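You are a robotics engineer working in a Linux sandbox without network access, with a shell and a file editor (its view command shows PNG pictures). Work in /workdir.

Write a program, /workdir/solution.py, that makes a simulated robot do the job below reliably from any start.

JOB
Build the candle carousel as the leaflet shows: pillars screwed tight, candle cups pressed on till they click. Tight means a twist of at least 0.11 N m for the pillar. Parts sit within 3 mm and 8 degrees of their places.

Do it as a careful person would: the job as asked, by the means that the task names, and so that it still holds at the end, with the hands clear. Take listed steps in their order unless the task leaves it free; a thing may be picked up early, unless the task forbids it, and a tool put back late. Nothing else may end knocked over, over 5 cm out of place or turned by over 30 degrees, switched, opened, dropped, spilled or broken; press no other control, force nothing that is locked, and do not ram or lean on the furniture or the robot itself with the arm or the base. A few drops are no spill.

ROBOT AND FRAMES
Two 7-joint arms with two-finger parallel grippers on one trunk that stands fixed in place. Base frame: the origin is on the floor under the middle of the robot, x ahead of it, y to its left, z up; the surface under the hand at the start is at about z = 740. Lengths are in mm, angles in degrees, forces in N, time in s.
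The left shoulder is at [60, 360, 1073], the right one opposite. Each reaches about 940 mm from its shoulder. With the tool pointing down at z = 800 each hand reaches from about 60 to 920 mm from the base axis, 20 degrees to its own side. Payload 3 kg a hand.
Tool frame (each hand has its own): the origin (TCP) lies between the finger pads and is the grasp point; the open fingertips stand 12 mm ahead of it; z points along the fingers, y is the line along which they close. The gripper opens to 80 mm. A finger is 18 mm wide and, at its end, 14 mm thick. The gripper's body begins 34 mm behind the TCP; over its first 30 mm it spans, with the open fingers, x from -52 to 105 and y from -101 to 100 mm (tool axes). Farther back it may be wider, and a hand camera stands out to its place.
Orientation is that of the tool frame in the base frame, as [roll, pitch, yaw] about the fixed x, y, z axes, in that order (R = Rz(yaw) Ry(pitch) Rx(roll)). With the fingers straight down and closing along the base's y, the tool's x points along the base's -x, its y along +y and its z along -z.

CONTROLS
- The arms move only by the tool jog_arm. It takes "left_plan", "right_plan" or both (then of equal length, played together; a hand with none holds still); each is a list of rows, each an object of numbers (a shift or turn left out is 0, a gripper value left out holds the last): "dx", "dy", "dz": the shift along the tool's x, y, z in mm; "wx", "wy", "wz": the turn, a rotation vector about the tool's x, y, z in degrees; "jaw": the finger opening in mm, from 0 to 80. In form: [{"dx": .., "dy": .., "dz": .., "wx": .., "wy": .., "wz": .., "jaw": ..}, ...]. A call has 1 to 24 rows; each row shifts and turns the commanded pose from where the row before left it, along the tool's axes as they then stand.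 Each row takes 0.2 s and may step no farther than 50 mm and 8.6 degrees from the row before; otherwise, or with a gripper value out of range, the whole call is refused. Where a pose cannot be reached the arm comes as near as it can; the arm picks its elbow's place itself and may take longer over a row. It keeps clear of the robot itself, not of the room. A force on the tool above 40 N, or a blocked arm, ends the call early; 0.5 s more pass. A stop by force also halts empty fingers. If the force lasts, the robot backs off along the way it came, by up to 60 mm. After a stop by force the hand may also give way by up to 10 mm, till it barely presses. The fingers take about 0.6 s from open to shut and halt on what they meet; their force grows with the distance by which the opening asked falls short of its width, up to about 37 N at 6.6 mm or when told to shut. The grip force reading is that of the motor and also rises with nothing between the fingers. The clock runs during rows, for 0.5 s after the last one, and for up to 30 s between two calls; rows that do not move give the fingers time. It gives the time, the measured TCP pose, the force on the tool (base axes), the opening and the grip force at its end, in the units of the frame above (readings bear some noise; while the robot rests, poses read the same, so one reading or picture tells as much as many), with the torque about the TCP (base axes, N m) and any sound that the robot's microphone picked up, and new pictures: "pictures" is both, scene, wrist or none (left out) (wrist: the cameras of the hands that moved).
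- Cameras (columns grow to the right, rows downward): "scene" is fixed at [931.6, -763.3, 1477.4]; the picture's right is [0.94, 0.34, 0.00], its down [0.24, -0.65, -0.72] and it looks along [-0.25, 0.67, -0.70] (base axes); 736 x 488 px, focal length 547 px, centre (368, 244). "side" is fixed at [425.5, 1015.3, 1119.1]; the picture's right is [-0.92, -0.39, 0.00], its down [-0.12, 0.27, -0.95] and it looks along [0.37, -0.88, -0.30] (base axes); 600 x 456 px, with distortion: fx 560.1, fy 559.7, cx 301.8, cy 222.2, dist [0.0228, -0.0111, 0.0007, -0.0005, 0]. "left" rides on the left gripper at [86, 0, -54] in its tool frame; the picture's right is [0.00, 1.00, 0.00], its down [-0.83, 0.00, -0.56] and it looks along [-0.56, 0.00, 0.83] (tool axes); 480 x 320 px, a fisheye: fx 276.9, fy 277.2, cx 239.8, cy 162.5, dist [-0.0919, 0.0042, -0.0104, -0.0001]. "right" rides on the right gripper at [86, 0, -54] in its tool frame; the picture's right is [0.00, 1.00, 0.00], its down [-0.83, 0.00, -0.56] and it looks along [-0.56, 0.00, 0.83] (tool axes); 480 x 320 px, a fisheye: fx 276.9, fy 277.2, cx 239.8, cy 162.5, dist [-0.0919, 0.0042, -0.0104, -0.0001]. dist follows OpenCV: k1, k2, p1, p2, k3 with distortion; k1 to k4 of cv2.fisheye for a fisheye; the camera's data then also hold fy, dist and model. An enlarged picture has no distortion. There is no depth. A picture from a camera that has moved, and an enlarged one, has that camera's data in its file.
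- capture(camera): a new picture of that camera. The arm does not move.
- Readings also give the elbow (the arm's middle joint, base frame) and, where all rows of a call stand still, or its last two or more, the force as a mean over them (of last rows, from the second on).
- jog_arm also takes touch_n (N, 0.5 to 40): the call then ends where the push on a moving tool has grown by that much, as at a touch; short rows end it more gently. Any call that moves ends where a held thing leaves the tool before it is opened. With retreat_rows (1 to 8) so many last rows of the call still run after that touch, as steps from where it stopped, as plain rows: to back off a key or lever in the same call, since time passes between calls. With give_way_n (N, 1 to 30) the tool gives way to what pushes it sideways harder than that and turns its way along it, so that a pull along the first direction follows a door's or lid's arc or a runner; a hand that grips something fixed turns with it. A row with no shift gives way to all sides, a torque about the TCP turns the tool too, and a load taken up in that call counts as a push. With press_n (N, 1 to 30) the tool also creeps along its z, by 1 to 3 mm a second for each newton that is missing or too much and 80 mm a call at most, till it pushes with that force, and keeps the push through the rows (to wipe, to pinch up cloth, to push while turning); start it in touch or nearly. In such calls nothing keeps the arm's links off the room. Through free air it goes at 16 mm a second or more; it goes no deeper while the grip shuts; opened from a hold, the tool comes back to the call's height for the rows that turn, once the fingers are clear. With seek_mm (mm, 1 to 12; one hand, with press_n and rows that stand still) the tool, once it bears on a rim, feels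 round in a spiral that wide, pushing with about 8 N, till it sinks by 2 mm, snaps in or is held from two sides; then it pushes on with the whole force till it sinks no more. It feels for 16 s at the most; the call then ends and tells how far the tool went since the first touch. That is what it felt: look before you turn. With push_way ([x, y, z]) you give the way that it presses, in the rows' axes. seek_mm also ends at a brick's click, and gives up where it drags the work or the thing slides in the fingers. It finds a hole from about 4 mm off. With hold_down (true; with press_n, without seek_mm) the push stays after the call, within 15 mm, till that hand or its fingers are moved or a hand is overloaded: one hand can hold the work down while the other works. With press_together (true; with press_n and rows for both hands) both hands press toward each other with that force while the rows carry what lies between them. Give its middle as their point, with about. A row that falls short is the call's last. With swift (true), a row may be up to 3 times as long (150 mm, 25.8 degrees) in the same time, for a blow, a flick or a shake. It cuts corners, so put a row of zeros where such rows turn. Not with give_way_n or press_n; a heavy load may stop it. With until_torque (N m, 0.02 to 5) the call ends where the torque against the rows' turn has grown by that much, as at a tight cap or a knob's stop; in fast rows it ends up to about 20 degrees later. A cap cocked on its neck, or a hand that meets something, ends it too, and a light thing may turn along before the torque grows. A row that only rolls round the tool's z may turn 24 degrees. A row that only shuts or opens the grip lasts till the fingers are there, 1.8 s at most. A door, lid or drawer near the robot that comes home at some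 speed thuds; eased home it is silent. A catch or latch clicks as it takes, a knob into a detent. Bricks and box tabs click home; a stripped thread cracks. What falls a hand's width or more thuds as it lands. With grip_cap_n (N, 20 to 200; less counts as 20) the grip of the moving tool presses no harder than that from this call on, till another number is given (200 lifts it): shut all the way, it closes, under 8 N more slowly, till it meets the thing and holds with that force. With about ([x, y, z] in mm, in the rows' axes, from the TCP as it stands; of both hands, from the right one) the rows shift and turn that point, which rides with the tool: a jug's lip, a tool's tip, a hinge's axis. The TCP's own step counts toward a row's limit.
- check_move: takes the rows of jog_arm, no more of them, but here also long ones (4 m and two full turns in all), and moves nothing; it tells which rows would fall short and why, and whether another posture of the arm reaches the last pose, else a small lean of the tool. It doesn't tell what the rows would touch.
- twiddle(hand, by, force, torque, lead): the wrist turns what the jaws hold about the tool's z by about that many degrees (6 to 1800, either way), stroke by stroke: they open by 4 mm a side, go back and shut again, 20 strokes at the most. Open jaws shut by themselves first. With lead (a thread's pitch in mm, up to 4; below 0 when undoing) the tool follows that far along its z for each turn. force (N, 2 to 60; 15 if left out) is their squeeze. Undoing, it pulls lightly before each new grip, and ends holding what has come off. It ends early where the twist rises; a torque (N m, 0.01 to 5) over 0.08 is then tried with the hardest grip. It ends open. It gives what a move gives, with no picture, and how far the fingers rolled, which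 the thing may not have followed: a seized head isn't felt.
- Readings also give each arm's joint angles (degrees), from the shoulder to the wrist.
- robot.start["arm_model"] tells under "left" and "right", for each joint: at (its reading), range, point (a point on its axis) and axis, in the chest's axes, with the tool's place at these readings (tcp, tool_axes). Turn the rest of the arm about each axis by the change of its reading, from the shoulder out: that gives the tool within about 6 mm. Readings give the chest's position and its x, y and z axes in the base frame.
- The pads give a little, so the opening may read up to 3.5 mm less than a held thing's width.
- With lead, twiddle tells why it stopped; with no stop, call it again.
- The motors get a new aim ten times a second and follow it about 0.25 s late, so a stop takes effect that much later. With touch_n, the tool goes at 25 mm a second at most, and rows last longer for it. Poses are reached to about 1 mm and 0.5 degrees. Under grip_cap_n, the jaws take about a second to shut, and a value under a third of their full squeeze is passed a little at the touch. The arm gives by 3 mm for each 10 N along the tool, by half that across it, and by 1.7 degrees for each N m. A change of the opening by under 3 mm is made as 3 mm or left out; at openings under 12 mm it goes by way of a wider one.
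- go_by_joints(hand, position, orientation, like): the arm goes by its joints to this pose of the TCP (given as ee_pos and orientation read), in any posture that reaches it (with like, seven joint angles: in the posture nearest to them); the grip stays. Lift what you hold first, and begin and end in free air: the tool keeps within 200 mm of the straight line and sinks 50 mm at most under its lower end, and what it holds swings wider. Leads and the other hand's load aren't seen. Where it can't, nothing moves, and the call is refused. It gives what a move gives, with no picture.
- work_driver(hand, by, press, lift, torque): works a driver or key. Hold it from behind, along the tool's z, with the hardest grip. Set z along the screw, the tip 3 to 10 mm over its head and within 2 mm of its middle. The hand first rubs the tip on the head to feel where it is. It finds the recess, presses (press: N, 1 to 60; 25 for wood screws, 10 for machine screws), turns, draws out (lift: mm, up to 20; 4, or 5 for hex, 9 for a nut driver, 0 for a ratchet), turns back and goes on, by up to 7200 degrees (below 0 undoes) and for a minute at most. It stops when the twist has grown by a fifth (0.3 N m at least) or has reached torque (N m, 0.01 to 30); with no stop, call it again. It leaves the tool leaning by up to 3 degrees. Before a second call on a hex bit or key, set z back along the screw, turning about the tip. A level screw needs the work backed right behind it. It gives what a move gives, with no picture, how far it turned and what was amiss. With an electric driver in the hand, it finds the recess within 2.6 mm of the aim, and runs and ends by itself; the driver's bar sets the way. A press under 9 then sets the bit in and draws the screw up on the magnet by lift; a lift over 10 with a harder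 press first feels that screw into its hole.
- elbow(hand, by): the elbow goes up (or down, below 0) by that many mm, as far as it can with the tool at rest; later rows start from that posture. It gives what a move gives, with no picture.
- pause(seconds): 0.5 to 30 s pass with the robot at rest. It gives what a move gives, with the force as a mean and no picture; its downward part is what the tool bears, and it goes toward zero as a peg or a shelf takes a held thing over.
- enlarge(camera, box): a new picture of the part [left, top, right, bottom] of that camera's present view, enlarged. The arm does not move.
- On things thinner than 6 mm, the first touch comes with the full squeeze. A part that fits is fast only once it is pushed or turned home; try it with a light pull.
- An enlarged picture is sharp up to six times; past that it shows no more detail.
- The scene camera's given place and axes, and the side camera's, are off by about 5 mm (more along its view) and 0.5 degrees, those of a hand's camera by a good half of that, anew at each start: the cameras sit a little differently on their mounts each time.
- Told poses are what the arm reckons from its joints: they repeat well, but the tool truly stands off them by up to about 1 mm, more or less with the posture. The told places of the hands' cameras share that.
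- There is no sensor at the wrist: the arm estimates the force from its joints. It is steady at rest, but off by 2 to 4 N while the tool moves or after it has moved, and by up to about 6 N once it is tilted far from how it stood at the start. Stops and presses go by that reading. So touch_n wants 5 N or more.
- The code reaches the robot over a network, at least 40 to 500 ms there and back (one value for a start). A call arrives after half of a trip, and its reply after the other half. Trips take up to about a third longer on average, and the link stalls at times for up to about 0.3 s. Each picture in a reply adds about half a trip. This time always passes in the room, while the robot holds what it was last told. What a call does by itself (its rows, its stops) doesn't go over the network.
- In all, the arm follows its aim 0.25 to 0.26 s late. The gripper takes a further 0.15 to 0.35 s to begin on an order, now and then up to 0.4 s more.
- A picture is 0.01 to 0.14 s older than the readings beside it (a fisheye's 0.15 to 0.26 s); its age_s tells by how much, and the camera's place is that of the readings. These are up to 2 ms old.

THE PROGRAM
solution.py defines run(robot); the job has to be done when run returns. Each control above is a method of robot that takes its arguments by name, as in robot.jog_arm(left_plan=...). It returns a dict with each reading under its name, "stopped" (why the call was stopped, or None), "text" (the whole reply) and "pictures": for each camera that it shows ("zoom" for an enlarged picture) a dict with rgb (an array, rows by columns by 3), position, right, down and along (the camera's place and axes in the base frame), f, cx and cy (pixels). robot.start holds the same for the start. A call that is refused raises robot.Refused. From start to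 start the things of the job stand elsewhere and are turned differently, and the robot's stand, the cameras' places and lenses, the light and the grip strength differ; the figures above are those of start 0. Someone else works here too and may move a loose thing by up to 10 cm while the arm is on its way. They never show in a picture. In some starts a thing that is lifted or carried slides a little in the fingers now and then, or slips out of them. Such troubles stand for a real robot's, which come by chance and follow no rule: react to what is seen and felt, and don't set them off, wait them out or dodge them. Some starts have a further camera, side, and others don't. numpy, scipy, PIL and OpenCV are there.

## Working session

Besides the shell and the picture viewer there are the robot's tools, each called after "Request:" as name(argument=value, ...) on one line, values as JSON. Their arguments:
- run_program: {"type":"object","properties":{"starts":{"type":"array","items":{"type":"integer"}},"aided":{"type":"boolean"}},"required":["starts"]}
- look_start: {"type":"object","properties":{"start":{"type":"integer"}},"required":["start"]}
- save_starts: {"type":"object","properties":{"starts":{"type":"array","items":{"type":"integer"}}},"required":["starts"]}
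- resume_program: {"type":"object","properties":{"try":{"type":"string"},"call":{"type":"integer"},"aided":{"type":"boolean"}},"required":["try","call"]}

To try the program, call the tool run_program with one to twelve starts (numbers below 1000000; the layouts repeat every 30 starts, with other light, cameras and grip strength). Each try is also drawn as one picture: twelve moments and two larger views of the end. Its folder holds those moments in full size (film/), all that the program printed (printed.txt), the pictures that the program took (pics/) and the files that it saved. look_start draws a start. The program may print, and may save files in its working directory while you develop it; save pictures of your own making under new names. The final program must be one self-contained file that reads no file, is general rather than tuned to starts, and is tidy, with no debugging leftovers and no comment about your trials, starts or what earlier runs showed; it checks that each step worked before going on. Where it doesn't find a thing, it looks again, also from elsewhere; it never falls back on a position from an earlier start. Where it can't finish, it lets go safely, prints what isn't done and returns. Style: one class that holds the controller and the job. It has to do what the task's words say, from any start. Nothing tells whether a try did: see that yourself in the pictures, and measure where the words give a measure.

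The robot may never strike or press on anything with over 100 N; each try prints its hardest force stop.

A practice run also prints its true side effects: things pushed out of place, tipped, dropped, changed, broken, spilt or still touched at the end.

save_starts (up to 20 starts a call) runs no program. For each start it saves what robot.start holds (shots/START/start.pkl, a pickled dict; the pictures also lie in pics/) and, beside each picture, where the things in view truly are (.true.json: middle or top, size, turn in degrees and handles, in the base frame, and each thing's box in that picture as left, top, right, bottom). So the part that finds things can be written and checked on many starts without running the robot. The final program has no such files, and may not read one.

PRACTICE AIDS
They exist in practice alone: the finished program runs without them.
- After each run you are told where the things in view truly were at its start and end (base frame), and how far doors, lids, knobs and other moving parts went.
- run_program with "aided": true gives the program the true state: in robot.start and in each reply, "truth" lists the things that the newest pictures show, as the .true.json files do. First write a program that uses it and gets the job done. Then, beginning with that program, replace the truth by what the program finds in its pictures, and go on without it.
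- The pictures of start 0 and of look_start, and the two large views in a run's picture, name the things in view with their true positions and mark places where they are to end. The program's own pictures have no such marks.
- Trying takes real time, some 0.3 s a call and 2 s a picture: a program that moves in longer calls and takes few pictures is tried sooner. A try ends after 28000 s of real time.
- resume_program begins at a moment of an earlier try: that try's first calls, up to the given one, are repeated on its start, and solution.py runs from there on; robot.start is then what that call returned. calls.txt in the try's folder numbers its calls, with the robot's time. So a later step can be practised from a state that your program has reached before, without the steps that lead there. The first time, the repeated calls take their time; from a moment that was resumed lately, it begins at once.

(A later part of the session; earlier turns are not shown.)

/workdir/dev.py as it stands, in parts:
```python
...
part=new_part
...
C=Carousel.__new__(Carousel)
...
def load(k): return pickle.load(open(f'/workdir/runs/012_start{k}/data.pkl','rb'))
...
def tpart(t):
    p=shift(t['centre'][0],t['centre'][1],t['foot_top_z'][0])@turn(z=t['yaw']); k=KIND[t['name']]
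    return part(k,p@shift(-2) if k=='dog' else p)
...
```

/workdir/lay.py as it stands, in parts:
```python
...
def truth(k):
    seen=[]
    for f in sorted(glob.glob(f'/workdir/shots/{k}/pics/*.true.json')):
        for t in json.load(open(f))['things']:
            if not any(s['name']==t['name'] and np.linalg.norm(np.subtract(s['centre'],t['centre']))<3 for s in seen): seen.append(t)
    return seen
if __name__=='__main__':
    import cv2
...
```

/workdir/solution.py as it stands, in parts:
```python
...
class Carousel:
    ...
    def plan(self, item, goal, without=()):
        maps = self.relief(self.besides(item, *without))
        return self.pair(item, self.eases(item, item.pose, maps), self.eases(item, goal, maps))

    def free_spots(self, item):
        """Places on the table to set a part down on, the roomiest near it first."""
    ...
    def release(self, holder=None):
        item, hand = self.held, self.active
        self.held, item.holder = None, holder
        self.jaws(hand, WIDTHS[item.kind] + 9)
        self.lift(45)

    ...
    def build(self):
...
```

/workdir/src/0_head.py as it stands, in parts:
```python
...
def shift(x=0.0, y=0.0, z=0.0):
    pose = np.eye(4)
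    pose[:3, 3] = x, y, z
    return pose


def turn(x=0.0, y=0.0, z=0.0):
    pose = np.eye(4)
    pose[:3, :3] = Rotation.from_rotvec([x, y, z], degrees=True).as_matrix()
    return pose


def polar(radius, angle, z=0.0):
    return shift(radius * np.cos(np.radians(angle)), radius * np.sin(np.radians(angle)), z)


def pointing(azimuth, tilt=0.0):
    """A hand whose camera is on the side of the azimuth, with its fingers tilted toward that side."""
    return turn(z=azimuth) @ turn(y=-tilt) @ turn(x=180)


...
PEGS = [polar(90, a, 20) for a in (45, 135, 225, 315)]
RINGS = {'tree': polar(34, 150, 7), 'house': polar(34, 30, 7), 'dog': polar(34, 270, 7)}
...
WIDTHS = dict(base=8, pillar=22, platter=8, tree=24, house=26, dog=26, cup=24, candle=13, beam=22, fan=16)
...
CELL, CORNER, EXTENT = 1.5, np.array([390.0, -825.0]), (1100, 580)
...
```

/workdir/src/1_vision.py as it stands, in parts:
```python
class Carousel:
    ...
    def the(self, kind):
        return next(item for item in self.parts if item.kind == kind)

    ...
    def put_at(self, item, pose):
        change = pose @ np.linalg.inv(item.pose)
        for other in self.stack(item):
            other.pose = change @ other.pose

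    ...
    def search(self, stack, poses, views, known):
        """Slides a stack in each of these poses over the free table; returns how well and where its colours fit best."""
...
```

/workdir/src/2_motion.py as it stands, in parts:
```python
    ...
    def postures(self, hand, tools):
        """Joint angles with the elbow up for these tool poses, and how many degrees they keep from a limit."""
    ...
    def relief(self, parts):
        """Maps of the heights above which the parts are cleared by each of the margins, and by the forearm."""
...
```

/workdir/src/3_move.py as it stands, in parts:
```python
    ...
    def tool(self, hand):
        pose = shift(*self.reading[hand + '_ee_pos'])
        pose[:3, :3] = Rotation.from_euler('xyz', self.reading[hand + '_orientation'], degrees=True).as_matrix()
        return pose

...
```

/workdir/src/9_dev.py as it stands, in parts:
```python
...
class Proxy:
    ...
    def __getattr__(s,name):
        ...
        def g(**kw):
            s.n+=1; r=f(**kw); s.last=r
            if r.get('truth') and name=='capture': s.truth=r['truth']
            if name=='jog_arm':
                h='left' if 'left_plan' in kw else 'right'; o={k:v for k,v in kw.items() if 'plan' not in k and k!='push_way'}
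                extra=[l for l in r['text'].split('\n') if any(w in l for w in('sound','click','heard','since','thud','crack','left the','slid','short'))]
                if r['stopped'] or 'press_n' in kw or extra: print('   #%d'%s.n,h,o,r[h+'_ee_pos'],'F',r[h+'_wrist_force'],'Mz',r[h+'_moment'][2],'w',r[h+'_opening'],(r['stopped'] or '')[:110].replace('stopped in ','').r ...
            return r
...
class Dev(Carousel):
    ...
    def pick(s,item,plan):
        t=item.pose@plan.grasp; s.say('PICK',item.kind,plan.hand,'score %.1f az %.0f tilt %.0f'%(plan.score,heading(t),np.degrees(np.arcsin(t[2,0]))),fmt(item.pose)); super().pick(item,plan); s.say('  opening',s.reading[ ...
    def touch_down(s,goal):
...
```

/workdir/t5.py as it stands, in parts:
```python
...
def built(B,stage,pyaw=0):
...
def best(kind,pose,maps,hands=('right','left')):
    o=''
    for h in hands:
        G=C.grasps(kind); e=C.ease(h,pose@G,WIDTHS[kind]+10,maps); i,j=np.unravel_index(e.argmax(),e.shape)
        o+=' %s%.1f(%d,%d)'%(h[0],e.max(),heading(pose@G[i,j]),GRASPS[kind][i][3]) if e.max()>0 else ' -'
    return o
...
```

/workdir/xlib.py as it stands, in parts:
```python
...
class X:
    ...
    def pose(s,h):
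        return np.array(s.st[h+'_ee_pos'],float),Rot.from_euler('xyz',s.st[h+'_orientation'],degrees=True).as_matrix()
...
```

Request:
run_program(starts=[60,61,62,64], aided=true)

```text
start 60: the program ran to its end; ended at 50 s after 21 calls; force stops 0; side effects: none; picture: runs/013_start60/film.png
truly, at the start (base frame, mm): carousel base middle [673.0, -16.0, 761.0], turned 176.0 degrees; carousel platter middle [708.0, 209.0, 825.0], turned 103.0 degrees; dog figure middle [706.0, -363.0, 763.0], turned 32.0 degrees; doghouse figure middle [859.0, -418.0, 762.0], turned 158.0 degrees; fir tree figure middle [706.0, -300.0, 766.0], turned -66.0 degrees; crossbeam middle [650.0, 417.0, 746.0], turned -113.0 degrees; fan wheel middle [837.0, 426.0, 765.0], turned -32.0 degrees; red candle middle [787.0, -199.0, 786.0], turned -94.0 degrees; red candle middle [785.0, -241.0, 786.0], turned -94.0 degrees; red candle middle [782.0, -282.0, 786.0], turned -94.0 degrees; red candle middle [779.0, -324.0, 786.0], turned -94.0 degrees; pillar middle [776.0, -372.0, 819.0], turned -4.0 degrees; pillar middle [773.0, -422.0, 819.0], turned -4.0 degrees; candle cup middle [697.0, -230.0, 754.0], turned 150.0 degrees; candle cup middle [620.0, -188.0, 754.0], turned 42.0 degrees; candle cup middle [579.0, -253.0, 754.0], turned 61.0 degrees
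truly, at the end (base frame, mm): carousel base middle [673.0, -16.0, 761.0], turned 176.0 degrees; carousel platter middle [708.0, 209.0, 825.0], turned 103.0 degrees; dog figure middle [706.0, -363.0, 763.0], turned 32.0 degrees; doghouse figure middle [859.0, -418.0, 762.0], turned 158.0 degrees; fir tree figure middle [706.0, -300.0, 766.0], turned -66.0 degrees; crossbeam middle [650.0, 417.0, 746.0], turned -113.0 degrees; fan wheel middle [837.0, 426.0, 765.0], turned -32.0 degrees; red candle middle [787.0, -199.0, 786.0], turned -94.0 degrees; red candle middle [785.0, -241.0, 786.0], turned -94.0 degrees; red candle middle [782.0, -282.0, 786.0], turned -94.0 degrees; red candle middle [779.0, -324.0, 786.0], turned -94.0 degrees; pillar middle [776.0, -372.0, 819.0], turned -4.0 degrees; pillar middle [773.0, -422.0, 819.0], turned -4.0 degrees; candle cup middle [697.0, -230.0, 754.0], turned 150.0 degrees; candle cup middle [620.0, -188.0, 754.0], turned 42.0 degrees; candle cup middle [579.0, -253.0, 754.0], turned 61.0 degrees

start 61: the program ran to its end; ended at 46 s after 21 calls; force stops 0; side effects: none; picture: runs/013_start61/film.png
truly, at the start (base frame, mm): carousel base middle [790.0, 4.0, 761.0], turned -95.0 degrees; carousel platter middle [689.0, 190.0, 825.0], turned -90.0 degrees; dog figure middle [623.0, -60.0, 763.0], turned 1.0 degrees; doghouse figure middle [670.0, -357.0, 762.0], turned 108.0 degrees; fir tree figure middle [779.0, -467.0, 766.0], turned 161.0 degrees; crossbeam middle [615.0, 252.0, 746.0], turned -90.0 degrees; fan wheel middle [821.0, 369.0, 765.0], turned -9.0 degrees; red candle middle [829.0, -163.0, 786.0], turned -93.0 degrees; red candle middle [827.0, -205.0, 786.0], turned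 -93.0 degrees; red candle middle [825.0, -247.0, 786.0], turned -93.0 degrees; red candle middle [823.0, -289.0, 786.0], turned -93.0 degrees; pillar middle [820.0, -337.0, 819.0], turned -3.0 degrees; pillar middle [818.0, -387.0, 819.0], turned -3.0 degrees; candle cup middle [628.0, 44.0, 754.0], turned -145.0 degrees; candle cup middle [922.0, -233.0, 754.0], turned 150.0 degrees; candle cup middle [641.0, -455.0, 754.0], turned -16.0 degrees
truly, at the end (base frame, mm): carousel base middle [790.0, 4.0, 761.0], turned -95.0 degrees; carousel platter middle [689.0, 190.0, 825.0], turned -90.0 degrees; dog figure middle [623.0, -60.0, 763.0], turned 1.0 degrees; doghouse figure middle [670.0, -357.0, 762.0], turned 108.0 degrees; fir tree figure middle [779.0, -467.0, 766.0], turned 161.0 degrees; crossbeam middle [615.0, 252.0, 746.0], turned -90.0 degrees; fan wheel middle [821.0, 369.0, 765.0], turned -9.0 degrees; red candle middle [829.0, -163.0, 786.0], turned -93.0 degrees; red candle middle [827.0, -205.0, 786.0], turned -93.0 degrees; red candle middle [825.0, -247.0, 786.0], turned -93.0 degrees; red candle middle [823.0, -289.0, 786.0], turned -93.0 degrees; pillar middle [820.0, -337.0, 819.0], turned -3.0 degrees; pillar middle [818.0, -387.0, 819.0], turned -3.0 degrees; candle cup middle [628.0, 44.0, 754.0], turned -145.0 degrees; candle cup middle [922.0, -233.0, 754.0], turned 150.0 degrees; candle cup middle [641.0, -455.0, 754.0], turned -16.0 degrees

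start 62: the program ran to its end; ended at 52 s after 21 calls; force stops 0; side effects: none; picture: runs/013_start62/film.png
truly, at the start (base frame, mm): carousel base middle [760.0, 82.0, 761.0], turned 179.0 degrees; carousel platter middle [628.0, 297.0, 825.0], turned -57.0 degrees; dog figure middle [820.0, -154.0, 763.0], turned -148.0 degrees; doghouse figure middle [633.0, -151.0, 762.0], turned 141.0 degrees; fir tree figure middle [606.0, -273.0, 766.0], turned -24.0 degrees; crossbeam middle [658.0, 494.0, 746.0], turned -53.0 degrees; fan wheel middle [845.0, 345.0, 765.0], turned -169.0 degrees; red candle middle [758.0, -84.0, 786.0], turned -92.0 degrees; red candle middle [756.0, -126.0, 786.0], turned -92.0 degrees; red candle middle [754.0, -168.0, 786.0], turned -92.0 degrees; red candle middle [753.0, -210.0, 786.0], turned -92.0 degrees; pillar middle [751.0, -258.0, 819.0], turned -2.0 degrees; pillar middle [749.0, -308.0, 819.0], turned -2.0 degrees; candle cup middle [671.0, -207.0, 754.0], turned 168.0 degrees; candle cup middle [649.0, -398.0, 754.0], turned 14.0 degrees; candle cup middle [672.0, -309.0, 754.0], turned -112.0 degrees
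truly, at the end (base frame, mm): carousel base middle [760.0, 82.0, 761.0], turned 179.0 degrees; carousel platter middle [628.0, 297.0, 825.0], turned -57.0 degrees; dog figure middle [820.0, -154.0, 763.0], turned -148.0 degrees; doghouse figure middle [633.0, -151.0, 762.0], turned 141.0 degrees; fir tree figure middle [606.0, -273.0, 766.0], turned -24.0 degrees; crossbeam middle [658.0, 494.0, 746.0], turned -53.0 degrees; fan wheel middle [845.0, 345.0, 765.0], turned -169.0 degrees; red candle middle [758.0, -84.0, 786.0], turned -92.0 degrees; red candle middle [756.0, -126.0, 786.0], turned -92.0 degrees; red candle middle [754.0, -168.0, 786.0], turned -92.0 degrees; red candle middle [753.0, -210.0, 786.0], turned -92.0 degrees; pillar middle [751.0, -258.0, 819.0], turned -2.0 degrees; pillar middle [749.0, -308.0, 819.0], turned -2.0 degrees; candle cup middle [671.0, -207.0, 754.0], turned 168.0 degrees; candle cup middle [649.0, -398.0, 754.0], turned 14.0 degrees; candle cup middle [672.0, -309.0, 754.0], turned -112.0 degrees

start 64: the program ran to its end; ended at 54 s after 21 calls; force stops 0; side effects: none; picture: runs/013_start64/film.png
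truly, at the start (base frame, mm): carousel base middle [731.0, -112.0, 761.0], turned -99.0 degrees; carousel platter middle [739.0, 101.0, 825.0], turned -104.0 degrees; dog figure middle [587.0, -285.0, 763.0], turned -75.0 degrees; doghouse figure middle [669.0, -287.0, 762.0], turned 150.0 degrees; fir tree figure middle [674.0, -544.0, 766.0], turned 154.0 degrees; crossbeam middle [648.0, 268.0, 746.0], turned 113.0 degrees; fan wheel middle [799.0, 290.0, 765.0], turned -85.0 degrees; red candle middle [777.0, -327.0, 786.0], turned -89.0 degrees; red candle middle [778.0, -369.0, 786.0], turned -89.0 degrees; red candle middle [779.0, -411.0, 786.0], turned -89.0 degrees; red candle middle [780.0, -453.0, 786.0], turned -89.0 degrees; pillar middle [781.0, -501.0, 819.0], turned 1.0 degrees; pillar middle [782.0, -551.0, 819.0], turned 1.0 degrees; candle cup middle [891.0, -410.0, 754.0], turned 25.0 degrees; candle cup middle [603.0, -596.0, 754.0], turned 127.0 degrees; candle cup middle [700.0, -376.0, 754.0], turned 156.0 degrees
truly, at the end (base frame, mm): carousel base middle [731.0, -112.0, 761.0], turned -99.0 degrees; carousel platter middle [739.0, 101.0, 825.0], turned -104.0 degrees; dog figure middle [587.0, -285.0, 763.0], turned -75.0 degrees; doghouse figure middle [669.0, -287.0, 762.0], turned 150.0 degrees; fir tree figure middle [674.0, -544.0, 766.0], turned 154.0 degrees; crossbeam middle [648.0, 268.0, 746.0], turned 113.0 degrees; fan wheel middle [799.0, 290.0, 765.0], turned -85.0 degrees; red candle middle [777.0, -327.0, 786.0], turned -89.0 degrees; red candle middle [778.0, -369.0, 786.0], turned -89.0 degrees; red candle middle [779.0, -411.0, 786.0], turned -89.0 degrees; red candle middle [780.0, -453.0, 786.0], turned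 -89.0 degrees; pillar middle [781.0, -501.0, 819.0], turned 1.0 degrees; pillar middle [782.0, -551.0, 819.0], turned 1.0 degrees; candle cup middle [891.0, -410.0, 754.0], turned 25.0 degrees; candle cup middle [603.0, -596.0, 754.0], turned 127.0 degrees; candle cup middle [700.0, -376.0, 754.0], turned 156.0 degrees
```

```bash
cd /workdir; for k in 60 61 62 64; do echo "-- $k"; cut -c1-150 runs/013_start$k/printed.txt | grep -v '^ *$' | grep -E "Z q|rack|leaf|beam|====|Error|line" ; done; ls runs/013_start60
```

```text
-- 60
#16 t34   fit leaflet  W q0.38 (893.7 -99.8 740.0 | -15.6 l0.0) d [  2.7 -12.8   0. ] 
#17 t34   fit base  Z q0.57 (673.3 -17.1 740.0 | -4.8 l0.0) d [ 0.7 -1.1  0. ] err 0.3 -1.1 yaw -0.8
#17 t34   fit base  Z q0.56 (673.3 -17.1 740.0 | -4.6 l0.0) d [-0. -0.  0.] err 0.3 -1.1 yaw -0.6
#18 t34   fit platter  Z q0.44 (707.8 209.6 740.0 | -13.5 l0.0) d [0.7 0.7 0. ] err -0.2 0.6 yaw 3.5
#18 t34   fit platter  Z q0.47 (707.8 209.7 740.0 | -17.3 l0.0) d [-0.  0.  0.] err -0.2 0.7 yaw -0.3
#19 t34   fit fan  Z q0.59 (836.5 426.3 740.0 | 13.2 l0.0) d [0.6 0.1 0. ] err -0.5 0.3 yaw 0.2
#19 t34   fit fan  Z q0.59 (836.5 426.3 740.0 | 13.2 l0.0) d [ 0. -0.  0.] err -0.5 0.3 yaw 0.2
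#19 t34   fit rack  W q0.34 (779.5 -310.9 740.0 | -93.7 l0.0) d [-0.5  1.1  0. ] 
#19 t34   fit beam  W q0.52 (649.6 416.6 740.0 | 67.1 l0.0) d [1.6 2.6 0. ] err -0.4 -0.4 yaw 0.1
#20 t34   fit house  Z q0.55 (859.1 -419.2 740.0 | 158.0 l0.0) d [3.1 1.5 0. ] err 0.1 -1.2 yaw 0.0
#20 t34   fit house  Z q0.55 (859.1 -419.2 740.0 | 157.9 l0.0) d [-0. -0.  0.] err 0.1 -1.2 yaw -0.1
#21 t34   fit dog  Z q0.38 (704.4 -365.2 740.0 | 32.3 l0.0) d [ 0.2 -1.1  0. ] err 0.0 -1.1 yaw 0.3
#21 t34   fit dog  Z q0.38 (704.4 -365.2 740.0 | 32.4 l0.0) d [ 0. -0.  0.] err 0.0 -1.1 yaw 0.4
#21 t34 ===== end cpu 23
-- 61
#16 t32   fit leaflet  W q0.36 (1007.8 5.7 740.0 | 5.7 l0.0) d [ 17.8 -24.3   0. ] 
#17 t32   fit base  Z q0.58 (790.3 4.1 740.0 | 85.4 l0.0) d [0.8 0.2 0. ] err 0.3 0.1 yaw 0.4
#17 t32   fit base  Z q0.58 (790.3 4.1 740.0 | 85.4 l0.0) d [0. 0. 0.] err 0.3 0.1 yaw 0.4
#18 t32   fit platter  Z q0.52 (689.8 190.4 740.0 | 29.1 l0.0) d [1.9 1.6 0. ] err 0.8 0.4 yaw -0.9
#18 t32   fit platter  Z q0.52 (689.8 190.5 740.0 | 29.9 l0.0) d [-0.   0.1  0. ] err 0.8 0.5 yaw -0.1
#19 t32   fit fan  Z q0.61 (822.2 368.2 740.0 | 36.0 l0.0) d [ 0.2 -0.3  0. ] err 1.2 -0.8 yaw 0.0
#19 t32   fit fan  Z q0.61 (822.2 368.2 740.0 | 36.0 l0.0) d [ 0. -0.  0.] err 1.2 -0.8 yaw 0.0
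#19 t32   fit rack  W q0.38 (822.1 -275.3 740.0 | -92.8 l0.0) d [3.1 0.7 0. ] 
#19 t32   fit beam  W q0.35 (613.5 251.3 740.0 | 90.1 l0.0) d [-1.5  5.3  0. ] err -1.5 -0.7 yaw 0.1
#20 t32   fit house  Z q0.48 (669.8 -358.5 740.0 | 108.8 l0.0) d [ 0.1 -1.4  0. ] err -0.2 -1.5 yaw 0.8
#20 t32   fit house  Z q0.48 (669.8 -358.5 740.0 | 108.7 l0.0) d [-0. -0.  0.] err -0.2 -1.5 yaw 0.7
#21 t32   fit dog  Z q0.40 (620.3 -62.5 740.0 | -0.1 l0.0) d [ 0.  -1.6  0. ] err -0.7 -2.5 yaw -1.1
#21 t32   fit dog  Z q0.40 (620.4 -62.4 740.0 | -0.1 l0.0) d [0.1 0.  0. ] err -0.6 -2.4 yaw -1.1
#21 t32 ===== end cpu 20
-- 62
#16 t37   fit leaflet  W q0.35 (984.0 58.6 740.0 | 5.7 l0.0) d [ 15.  -19.4   0. ] 
#17 t37   fit base  Z q0.52 (760.6 80.0 740.0 | -0.2 l0.0) d [ 0.1 -1.7  0. ] err 0.6 -2.0 yaw 0.8
#17 t37   fit base  Z q0.50 (760.6 80.0 740.0 | -2.6 l0.0) d [0. 0. 0.] err 0.6 -2.0 yaw -1.6
#18 t37   fit platter  Z q0.49 (628.1 296.1 740.0 | 63.3 l0.0) d [ 0.5 -0.2  0. ] err 0.1 -0.9 yaw 0.3
#18 t37   fit platter  Z q0.49 (628.1 296.1 740.0 | 63.4 l0.0) d [-0.  0.  0.] err 0.1 -0.9 yaw 0.4
#19 t37   fit fan  Z q0.61 (844.7 343.7 740.0 | 11.2 l0.0) d [ 0.4 -0.5  0. ] err -0.3 -1.3 yaw 0.2
#19 t37   fit fan  Z q0.61 (844.7 343.7 740.0 | 11.2 l0.0) d [-0.  0.  0.] err -0.3 -1.3 yaw 0.2
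#19 t37   fit rack  W q0.36 (753.9 -195.3 740.0 | -92.1 l0.0) d [-2.1 -0.3  0. ] 
#19 t37   fit beam  W q0.75 (657.6 493.1 740.0 | 126.8 l0.0) d [-2.4  4.1  0. ] err -0.4 -0.9 yaw -0.2
#20 t37   fit house  Z q0.00 (633.4 -149.9 740.0 | 60.4 l0.0) d [0. 0. 0.] err 0.4 1.1 yaw -80.6
#20 t37   fit house  Z q0.00 (633.4 -149.9 740.0 | 60.4 l0.0) d [0. 0. 0.] err 0.4 1.1 yaw -80.6
#21 t37   fit dog  Z q0.37 (822.6 -151.5 740.0 | -149.2 l0.0) d [-1.4  6.4  0. ] err 0.9 1.5 yaw -1.2
#21 t37   fit dog  Z q0.36 (822.6 -151.5 740.0 | -149.1 l0.0) d [-0. -0.  0.] err 0.8 1.5 yaw -1.1
#21 t37 ===== end cpu 20
-- 64
#16 t36   fit leaflet  W q0.48 (899.6 -130.8 740.0 | 6.0 l0.0) d [ 11.6 -13.8   0. ] 
#17 t36   fit base  Z q0.58 (729.6 -113.7 740.0 | 75.5 l0.0) d [-1.9 -0.1  0. ] err -1.4 -1.7 yaw -5.5
#17 t36   fit base  Z q0.58 (729.6 -113.7 740.0 | 79.7 l0.0) d [-0.  0.  0.] err -1.4 -1.7 yaw -1.3
#18 t36   fit platter  Z q0.56 (739.2 100.1 740.0 | 15.9 l0.0) d [-0.7  0.9  0. ] err 0.2 -0.9 yaw -0.1
#18 t36   fit platter  Z q0.56 (739.2 100.0 740.0 | 15.8 l0.0) d [-0. -0.  0.] err 0.2 -1.0 yaw -0.2
#19 t36   fit fan  Z q0.56 (799.1 287.8 740.0 | 4.6 l0.0) d [ 0.2 -0.5  0. ] err 0.1 -2.2 yaw -0.4
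#19 t36   fit fan  Z q0.57 (799.1 287.8 740.0 | 4.6 l0.0) d [ 0. -0.  0.] err 0.1 -2.2 yaw -0.4
#19 t36   fit rack  W q0.42 (778.2 -440.5 740.0 | -89.1 l0.0) d [1.2 0.5 0. ] 
#19 t36   fit beam  W q0.57 (648.4 266.6 740.0 | 113.3 l0.0) d [ 0.4 -3.4  0. ] err 0.4 -1.4 yaw 0.3
#20 t36   fit house  Z q0.30 (670.7 -284.2 740.0 | -30.4 l0.0) d [-5.1 -3.1  0. ] err 1.7 2.8 yaw 179.6
#20 t36   fit house  Z q0.27 (669.5 -285.3 740.0 | -29.1 l0.0) d [-1.2 -1.1  0. ] err 0.5 1.7 yaw -179.1
#21 t36   fit dog  Z q0.42 (584.9 -284.1 740.0 | -75.9 l0.0) d [-3.5  0.4  0. ] err -1.6 -1.0 yaw -0.9
#21 t36   fit dog  Z q0.42 (584.9 -284.0 740.0 | -75.9 l0.0) d [-0.  0.  0.] err -1.6 -1.0 yaw -0.9
#21 t36 ===== end cpu 22
calls.txt
film
film.png
log.pkl
ov_016_base1.jpg
ov_016_beam5.jpg
ov_016_cup6.jpg
ov_016_cup7.jpg
ov_016_cup8.jpg
ov_016_cup9.jpg
ov_016_dog12.jpg
ov_016_fan3.jpg
ov_016_house11.jpg
ov_016_leaflet0.jpg
ov_016_platter2.jpg
ov_016_rack4.jpg
ov_016_tree10.jpg
ov_017_base1.jpg
ov_018_platter2.jpg
ov_019_fan3.jpg
ov_020_house11.jpg
ov_021_dog12.jpg
pics
printed.txt
solution.py
```

```bash
cd /workdir && cat > fake.py <<'E'
from dev import *
import dev,sys,traceback
from lay import truth
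class Fake(Carousel):
    def __init__(s,k):
        st=pickle.load(open(f'/workdir/shots/{k}/start.pkl','rb')); super().__init__(SimpleNamespace(start=st)); s.out=[]; s.k=k
        T=[tpart(t) for t in truth(k)]; c=np.array([p.pose[:2,3] for p in T if p.kind=='candle']).mean(0); p_=np.array([p.pose[:2,3] for p in T if p.kind=='pillar']).mean(0)
        a=np.degrees(np.arctan2(*(p_-c)[::-1])); rack=part('rack',shift(*c,740)@turn(z=a)@shift(49))
        for p in T:
            if p.kind in('candle','pillar'): p.holder=rack
        b=[p for p in T if p.kind=='base'][0].pose
        s.parts=[part('leaflet',shift(min(b[0,3]+205,1000),b[1,3]-20,740)),rack]+T
        s.inland=np.zeros((EXTENT[1]//2,EXTENT[0]//2),np.uint8); s.inland[47:,40:-40]=1; s.inland=cv2.distanceTransform(s.inland,cv2.DIST_L2,5)*3
        s.site=b; sp=list(s.free_spots(part('cup',shift(600,-500,740)))); s.parts.append(part('cup',sp[0])); s.maxz=0
    def survey(s): pass
    def jog(s,hand,rows,**o):
        T=s.aims[hand]; s.reading[hand+'_ee_pos']=T[:3,3]; s.reading[hand+'_orientation']=Rotation.from_matrix(T[:3,:3]).as_euler('xyz',degrees=True)
        j,sp=s.postures(hand,T[None]); s.reading[hand+'_joint angles']=j[0]
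        if sp[0]<-3: s.out.append('!reach%s%d'%(np.round(T[:3,3]),sp[0]))
        if s.held and hand==s.active: s.put_at(s.held,T@np.linalg.inv(s.grasp))
    def move(s,hand,poses,*a,**k):
        if len(poses)>5:
            sp=s.postures(hand,np.array(poses))[1]
            if sp.min()<-8: s.out.append('!path%d@%s'%(sp.min(),np.round(poses[sp.argmin()][:3,3])))
        return super().move(hand,poses,*a,**k)
    def jaws(s,hand,w,**o): s.reading[hand+'_opening']=w or s.w; return w or s.w
    def glance(s,h): return None
    def close_view(s,*a): return None
    def measure(s,*a,**k): return 1
    def seen(s,*a): return 1
    def touch_down(s,goal): s.move(s.active,[goal@s.grasp]); return 0
    def screw(s,p,place): s.release(s.the('base'))
    def pick(s,item,plan):
        s.w=WIDTHS[item.kind]; t=item.pose@plan.grasp; s.out.append('%s:%s%.0f/%.0f'%(item.kind[:3],plan.hand[0],np.degrees(np.arcsin(t[2,0])),plan.score)); super().pick(item,plan)
    def set_down(s,p): s.out[-1]+='*'; super().set_down(p)
if __name__=='__main__':
  for k in map(int,sys.argv[1:]):
    t0=time.time(); f=Fake(k)
    try: f.build()
    except RuntimeError as e: f.out.append('FAIL '+str(e))
    print(k,'site',np.round(f.site[:2,3]),' '.join(f.out),round(time.time()-t0),flush=True)
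E
export OMP_NUM_THREADS=1 OPENBLAS_NUM_THREADS=1; (timeout 550 python3 fake.py 0 1 2 3 4 > f0.txt 2>&1 &  timeout 550 python3 fake.py 5 6 7 8 9 > f1.txt 2>&1; wait); cat f0.txt f1.txt
```

```text
0 site [660. -30.] bas:l0/13 pil:r0/13 pil:r0/13 pla:l0/13 pla:l0/13 tre:r-30/5 pla:r-0/13 hou:r-15/12* hou:r-36/7 pla:r-0/13 dog:r0/12* dog:r-30/8 cup:l-10/12 cup:r-10/12 cup:r-20/11 cup:r-10/10 can:r0/13 can:r-10/12 can:r0/13 can:r0/13 bea:l0/12 fan:l0/13 112
1 site [672. -90.] dog:l-15/12* bas:l-10/12 pil:r0/13 pil:r0/13 pla:l0/13 pla:r-0/13 tre:r-30/8 pla:r-0/13 hou:r0/12* hou:r-36/7 pla:r-0/13 FAIL no way was found to bring the dog to its place 70
2 site [648.  30.] bas:l0/13 pil:r0/13 pil:r0/13 pla:l0/13 pla:r0/13 tre:r-30/7 pla:r-0/13 hou:r15/11* hou:r-36/7 pla:r0/13 can:r-10/12* dog:r0/10* dog:r-30/8 cup:l-20/11 cup:r-10/12 cup:r-10/12 cup:r-10/12 can:r-10/12 can:r0/13 can:r0/13 can:r-10/12 bea:l0/12 !path-90@[ 734.    5. 1084.] fan:l0/13 112
3 site [672.  40.] bas:l0/13 pil:r-10/13 pil:r0/13 pla:l0/13 pla:r0/13 tre:r-30/7 !path-90@[ 759.   57. 1091.] !reach[ 912. -233.  890.]-90 !path-90@[ 912. -233.  922.] !reach[ 912. -233.  890.]-90 pla:r-0/13 !path-90@[ 912. -233. 1091.] hou:r30/5* hou:r-36/7 pla:r-0/13 dog:r-30/7 cup:l-10/12 cup:r-10/12 cup:r-10/12 cup:l0/10 can:r0/12 !path-90@[ 758.   14. 1081.] can:r-20/11 can:r0/13 can:r0/13 bea:l0/12 fan:l-10/13 119
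4 site [660. -80.] bas:r0/13 pil:r0/13 pil:r0/13 pla:l0/13 pla:r-0/13 tre:r-30/8 pla:r0/13 hou:r0/9* hou:r-36/7 pla:r0/13 dog:r15/10* dog:r-30/7 cup:r-10/8 cup:r-10/11 cup:r0/10 cup:r-20/8 can:r0/13 can:r-20/11 can:r0/13 can:r0/13 bea:l0/12 fan:l0/13 114
5 site [660. -30.] bas:l-10/12 pil:r0/13 pil:r0/13 pla:l0/13 pla:l-0/13 tre:r15/11* tre:r-30/8 pla:r0/13 hou:r0/13* hou:r-36/7 pla:r0/13 dog:r15/10* dog:r-30/7 cup:l-10/12 cup:r-10/12 cup:r-20/11 cup:r-10/12 can:r-10/12 can:r0/13 can:r0/13 can:r0/13 bea:l0/11 fan:l0/13 106
6 site [660. -50.] bas:r0/13 pil:r0/13 pil:r0/13 pla:r0/13 pla:r-0/13 tre:r-30/7 pla:l-0/13 hou:r-36/7 pla:r-0/13 can:r-10/12* can:r0/13* dog:r-36/6 cup:r-20/10 cup:r-10/12 cup:r-20/11 cup:r-10/12 can:r0/13 can:r0/13 can:r0/13 can:r-10/12 bea:l0/10 fan:l-20/12 109
7 site [660. -20.] hou:r0/13* cup:l-10/12* bas:l0/12 pil:r0/13 pil:r0/13 pla:r0/13 pla:r0/13 tre:r-30/8 pla:r-0/13 hou:r0/12* hou:r-36/7 !path-90@[ 771.  105. 1090.] !reach[892. -97. 890.]-90 !path-90@[892. -97. 933.] !reach[892. -97. 890.]-90 pla:r-0/13 !path-90@[ 892.  -97. 1090.] FAIL no way was found to bring the dog to its place 81
8 site [660.  10.] bas:l-10/13 pil:r0/13 pil:r0/13 pla:l-10/12 pla:l-0/13 tre:r-30/8 pla:r-0/13 hou:r0/10* hou:r-36/7 pla:r0/13 can:r0/13* can:r0/13* dog:r30/6* dog:r-30/8 cup:l-10/12 cup:r-10/12 cup:r-10/12 cup:r-10/12 can:r-10/12 can:r0/13 can:r0/13 can:r0/13 bea:l0/11 fan:l0/13 145
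```

```bash
cd /workdir && cat > t6.py <<'E'
from dev import *
np.set_printoptions(suppress=True,linewidth=150)
for h,azs in (('right',(180,210,240,270,295)),('left',(90,105,120,135,150))):
  for az in azs:
    T=np.array([shift(660,-30,796)@polar(34,az)@pointing(az,t) for t in (-30,-36)])
    j,s=C.postures(h,T); print(h,az,j.round().astype(int).tolist(),s.round())
E
python3 t6.py; grep -h -E "^go right" runs/00[6-9]*/printed.txt runs/01[01]*/printed.txt | python3 -c "
import sys,re
for l in sys.stdin:
    j=eval(re.search(r' j (\[.*?\])',l).group(1))
    if j[5]<25: print(l[:200].strip())" | head
```

```text
right 180 [[27, 39, 0, 110, -74, 14, 98], [28, 39, 0, 109, -92, 16, 115]] [2. 4.]
right 210 [[27, 39, 0, 121, -8, -10, 5], [28, 41, 0, 122, -4, -20, 2]] [-22. -32.]
right 240 [[30, 39, 0, 110, 72, 15, -99], [29, 39, 0, 109, 90, 18, -115]] [3. 6.]
right 270 [[23, 42, 0, 103, 53, 35, -111], [22, 42, 0, 102, 62, 38, -119]] [23. 26.]
right 295 [[20, 48, 0, 90, 39, 53, -122], [19, 49, 0, 88, 44, 57, -126]] [41. 45.]
left 90 [[28, 45, 0, 97, 52, 34, -105], [27, 45, 0, 97, 61, 37, -114]] [22. 25.]
left 105 [[31, 43, 0, 102, 60, 24, -98], [30, 43, 0, 102, 73, 26, -110]] [12. 14.]
left 120 [[35, 42, 0, 105, 67, 13, -88], [34, 42, 0, 103, 86, 15, -107]] [1. 3.]
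left 135 [[38, 43, 0, 106, 68, 4, -74], [39, 44, 0, 101, 100, 4, -105]] [-8. -8.]
left 150 [[38, 43, 0, 112, 31, -6, -24], [36, 44, 0, 115, 13, -16, -7]] [-90. -28.]
go right [ 470 -150 1000] err [ 0.  -1.2  0.3] [ 0.07  0.1  -0.13] F [-0.7, 1.1, 2.1] M [-0.04, 0.23, -0.09] j [-31.4, -31.2, 62.7, 164.2, -15.4, -7.6, 53.4] t 1.9
go right [ 470 -150  800] err [-0.3  0.5 -1.3] [ 0.14 -0.   -0.06] F [-1.4, 1.6, 2.7] M [-0.02, 0.21, 0.04] j [-55.4, -78.9, 119.2, 141.9, 140.8, 23.6, -44.8] t 6.4
go right [ 668 -257  850] err [ 0.3 -0.6 -0.8] [0.28 0.17 0.05] F [-1.2, -0.1, 0.2] M [0.13, -0.02, 0.09] j [-35.4, 36.5, 42.3, 121.3, 14.1, 20.0, -83.3] t 14.9
go right [ 668 -257  765] err [0.4 1.  0.6] [ 0.03 -0.2   0.3 ] F [0.0, -0.6, 0.8] M [0.17, 0.01, 0.04] j [-30.9, 47.9, 37.2, 117.9, 10.7, 12.5, -85.6] t 16.5
go right [ 668 -257  800] err [-0.7 -0.7 -0.7] None F [-1.5, -0.3, -0.7] M [-0.01, -0.08, 0.04] j [-32.8, 43.1, 39.2, 119.9, 11.5, 15.1, -84.2] t 19.5
go right [ 668.  -257.   765.5] err [0.7 0.9 0.9] None F [-0.2, -0.1, 0.2] M [0.09, 0.06, 0.12] j [-31.0, 47.9, 37.3, 117.9, 10.3, 12.4, -85.2] t 21.0
go right [ 668 -257  850] err [-0.5  0.2  0.5] None F [0.2, 0.0, -0.2] M [0.12, 0.01, 0.05] j [-36.0, 36.5, 42.9, 121.8, 12.5, 19.4, -82.2] t 23.5
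go right [ 678 -186  764] err [0.9 0.  0.8] [0.17 0.1  0.1 ] F [-0.7, 0.4, 0.8] M [0.07, 0.04, -0.09] j [32.0, 45.2, -8.7, 116.7, 38.9, -10.8, -12.8] t 27.0
go right [ 678 -186  800] err [-0.8 -0.1 -0.4] None F [3.6, 1.1, 0.6] M [-0.1, 0.48, 0.02] j [36.2, 40.3, -13.3, 119.5, 39.5, -7.4, -12.5] t 29.2
go right [ 678.  -186.   764.5] err [0.7 0.3 1.3] None F [1.6, 0.4, 2.1] M [-0.05, 0.3, -0.04] j [32.1, 45.1, -8.8, 116.8, 38.6, -10.9, -12.5] t 31.0
```

```bash
cd /workdir && cat > t6.py <<'E'
from t5 import *
for y in (-90,-30,30,70):
  for a in (-20,-10,0,10,20,30):
    B=shift(650,y,740)@turn(z=a)
    m=C.relief(built(B,3)); o=[best('cup',B@s,m,('right',)) for s in PEGS[:2]]
    m=C.relief(built(B,4)); o+=[best('candle',B@s@shift(z=12),m,('right',)) for s in PEGS]
    print(y,a,'|'.join(o))
B=shift(650,-30,740)@turn(z=10)
for k,r in (('tree',150),('house',30),('dog',270)):
    o=[]
    for d in range(-50,51,10):
        y=270-r+d; m=C.relief(built(B,2,y)); o.append(str(d)+best(k,B@shift(z=24)@turn(z=y)@RINGS[k],m,('right',)))
    print(k,'|'.join(o))
E
python3 t6.py
```

```text
7630
-90 -20  r7.0(25,-10)| r12.0(-79,30)| r11.2(-79,30)| r12.0(-79,30)| r9.9(-79,-30)| r11.6(-79,-20)
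-90 -10  r7.0(35,-10)| r12.0(-69,30)| r11.9(-69,30)| r12.0(-69,30)| r11.5(-69,-30)| r11.6(-69,-10)
-90 0  r4.8(45,-10)| r11.2(-45,30)| r11.9(-75,30)| r12.0(-75,30)| r11.5(-75,-30)| r11.6(-75,-20)
-90 10  r4.5(-110,0)| r11.8(-49,30)| r11.9(-80,30)| r12.0(-80,30)| r11.5(130,30)| r11.6(-80,-20)
-90 20  r4.6(125,-20)| r9.2(-39,30)| r11.9(-70,30)| r12.0(-70,30)| r11.5(140,30)| r11.7(-85,-20)
-90 30  r11.2(-90,30)| r6.6(-29,30)| r11.9(-75,30)| r12.0(-75,30)| r11.5(149,30)| r11.6(-75,-20)
-30 -20  r4.2(39,0)| r12.0(-79,30)| r6.6(39,0)| r12.0(-79,30)| r9.2(-79,-30)| r11.6(-79,-20)
-30 -10  r4.4(-130,0)| r12.0(-69,30)| r6.5(-69,30)| r12.0(-69,30)| r11.5(-69,-30)| r11.7(-69,-10)
-30 0  r4.5(-120,0)| r11.9(-45,30)| r11.1(-59,30)| r12.0(-75,30)| r11.5(-59,-30)| r11.6(-75,-20)
-30 10  r4.5(-110,0)| r11.9(-49,30)| r11.8(-49,30)| r12.0(-80,30)| r11.5(-65,-30)| r11.7(-80,-20)
-30 20  r4.5(-100,0)| r10.9(-39,30)| r11.9(-55,30)| r12.0(-70,30)| r11.5(-55,-20)| r11.7(-85,-20)
-30 30  r6.8(135,-20)| r7.4(-29,30)| r11.9(-60,30)| r12.0(-75,30)| r11.5(-60,-20)| r11.7(-75,-20)
30 -20  r3.8(39,0)| r11.9(-65,30)| r4.4(-125,0)| r11.9(-65,30)| r8.8(-79,-30)| r11.8(-79,-10)
30 -10  r3.6(-130,0)| r12.0(-69,30)| r4.5(-115,-10)| r12.0(-69,30)| r11.4(-69,-30)| r11.7(-69,-10)
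30 0  r4.4(-120,0)| r11.9(-45,30)| r4.5(-105,-10)| r12.0(-75,30)| r11.5(-59,-30)| r11.7(-75,-20)
30 10  r4.5(-110,0)| r11.9(-49,30)| r6.7(129,-20)| r12.0(-80,30)| r11.5(-65,-30)| r11.7(-80,-20)
30 20  r4.9(125,-20)| r11.9(-39,30)| r11.5(-39,30)| r12.0(-70,30)| r11.5(-55,-20)| r11.7(-85,-20)
30 30  r7.0(135,-20)| r7.4(-29,30)| r11.8(-29,30)| r12.0(-75,30)| r11.6(-60,-20)| r11.7(-90,-30)
70 -20  -| r11.7(-50,30)| r3.0(-125,-10)| r11.9(-50,30)| r8.6(-79,-30)| r11.8(-79,-10)
70 -10  -| r11.9(-55,30)| r4.5(-115,-10)| r11.9(-55,30)| r11.3(-69,-30)| r11.7(-85,-20)
70 0  -| r11.9(-59,30)| r4.5(-105,-10)| r11.9(-59,30)| r11.5(-59,-30)| r11.7(-75,-20)
70 10  -| r11.9(-49,30)| r4.5(-95,-10)| r12.0(-65,30)| r11.6(-65,-30)| r11.7(-80,-20)
70 20  -| r11.9(-39,30)| r4.5(-85,-10)| r12.0(-70,30)| r11.6(-55,-20)| r11.8(-85,-20)
70 30  r1.4(135,-10)| r9.0(149,-10)| r10.3(-29,30)| r12.0(-75,30)| r11.6(-60,-20)| r11.7(-90,-30)
tree -50 -|-40 r4.3(-90,-36)|-30 r4.3(-95,-36)|-20 r4.3(-85,-36)|-10 r4.3(-90,-30)|0 r4.3(-80,-30)|10 r4.3(-70,-30)|20 r4.3(-90,-36)|30 r4.3(-80,-36)|40 r4.3(-70,-36)|50 -
house -50 -|-40 -|-30 -|-20 -|-10 -|0 -|10 -|20 r4.3(-90,-36)|30 r4.3(-80,-36)|40 r4.3(-70,-36)|50 -
dog -50 -|-40 -|-30 -|-20 -|-10 r4.3(-90,-30)|0 r4.3(-80,-30)|10 r4.3(-70,-30)|20 -|30 -|40 -|50 -
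```

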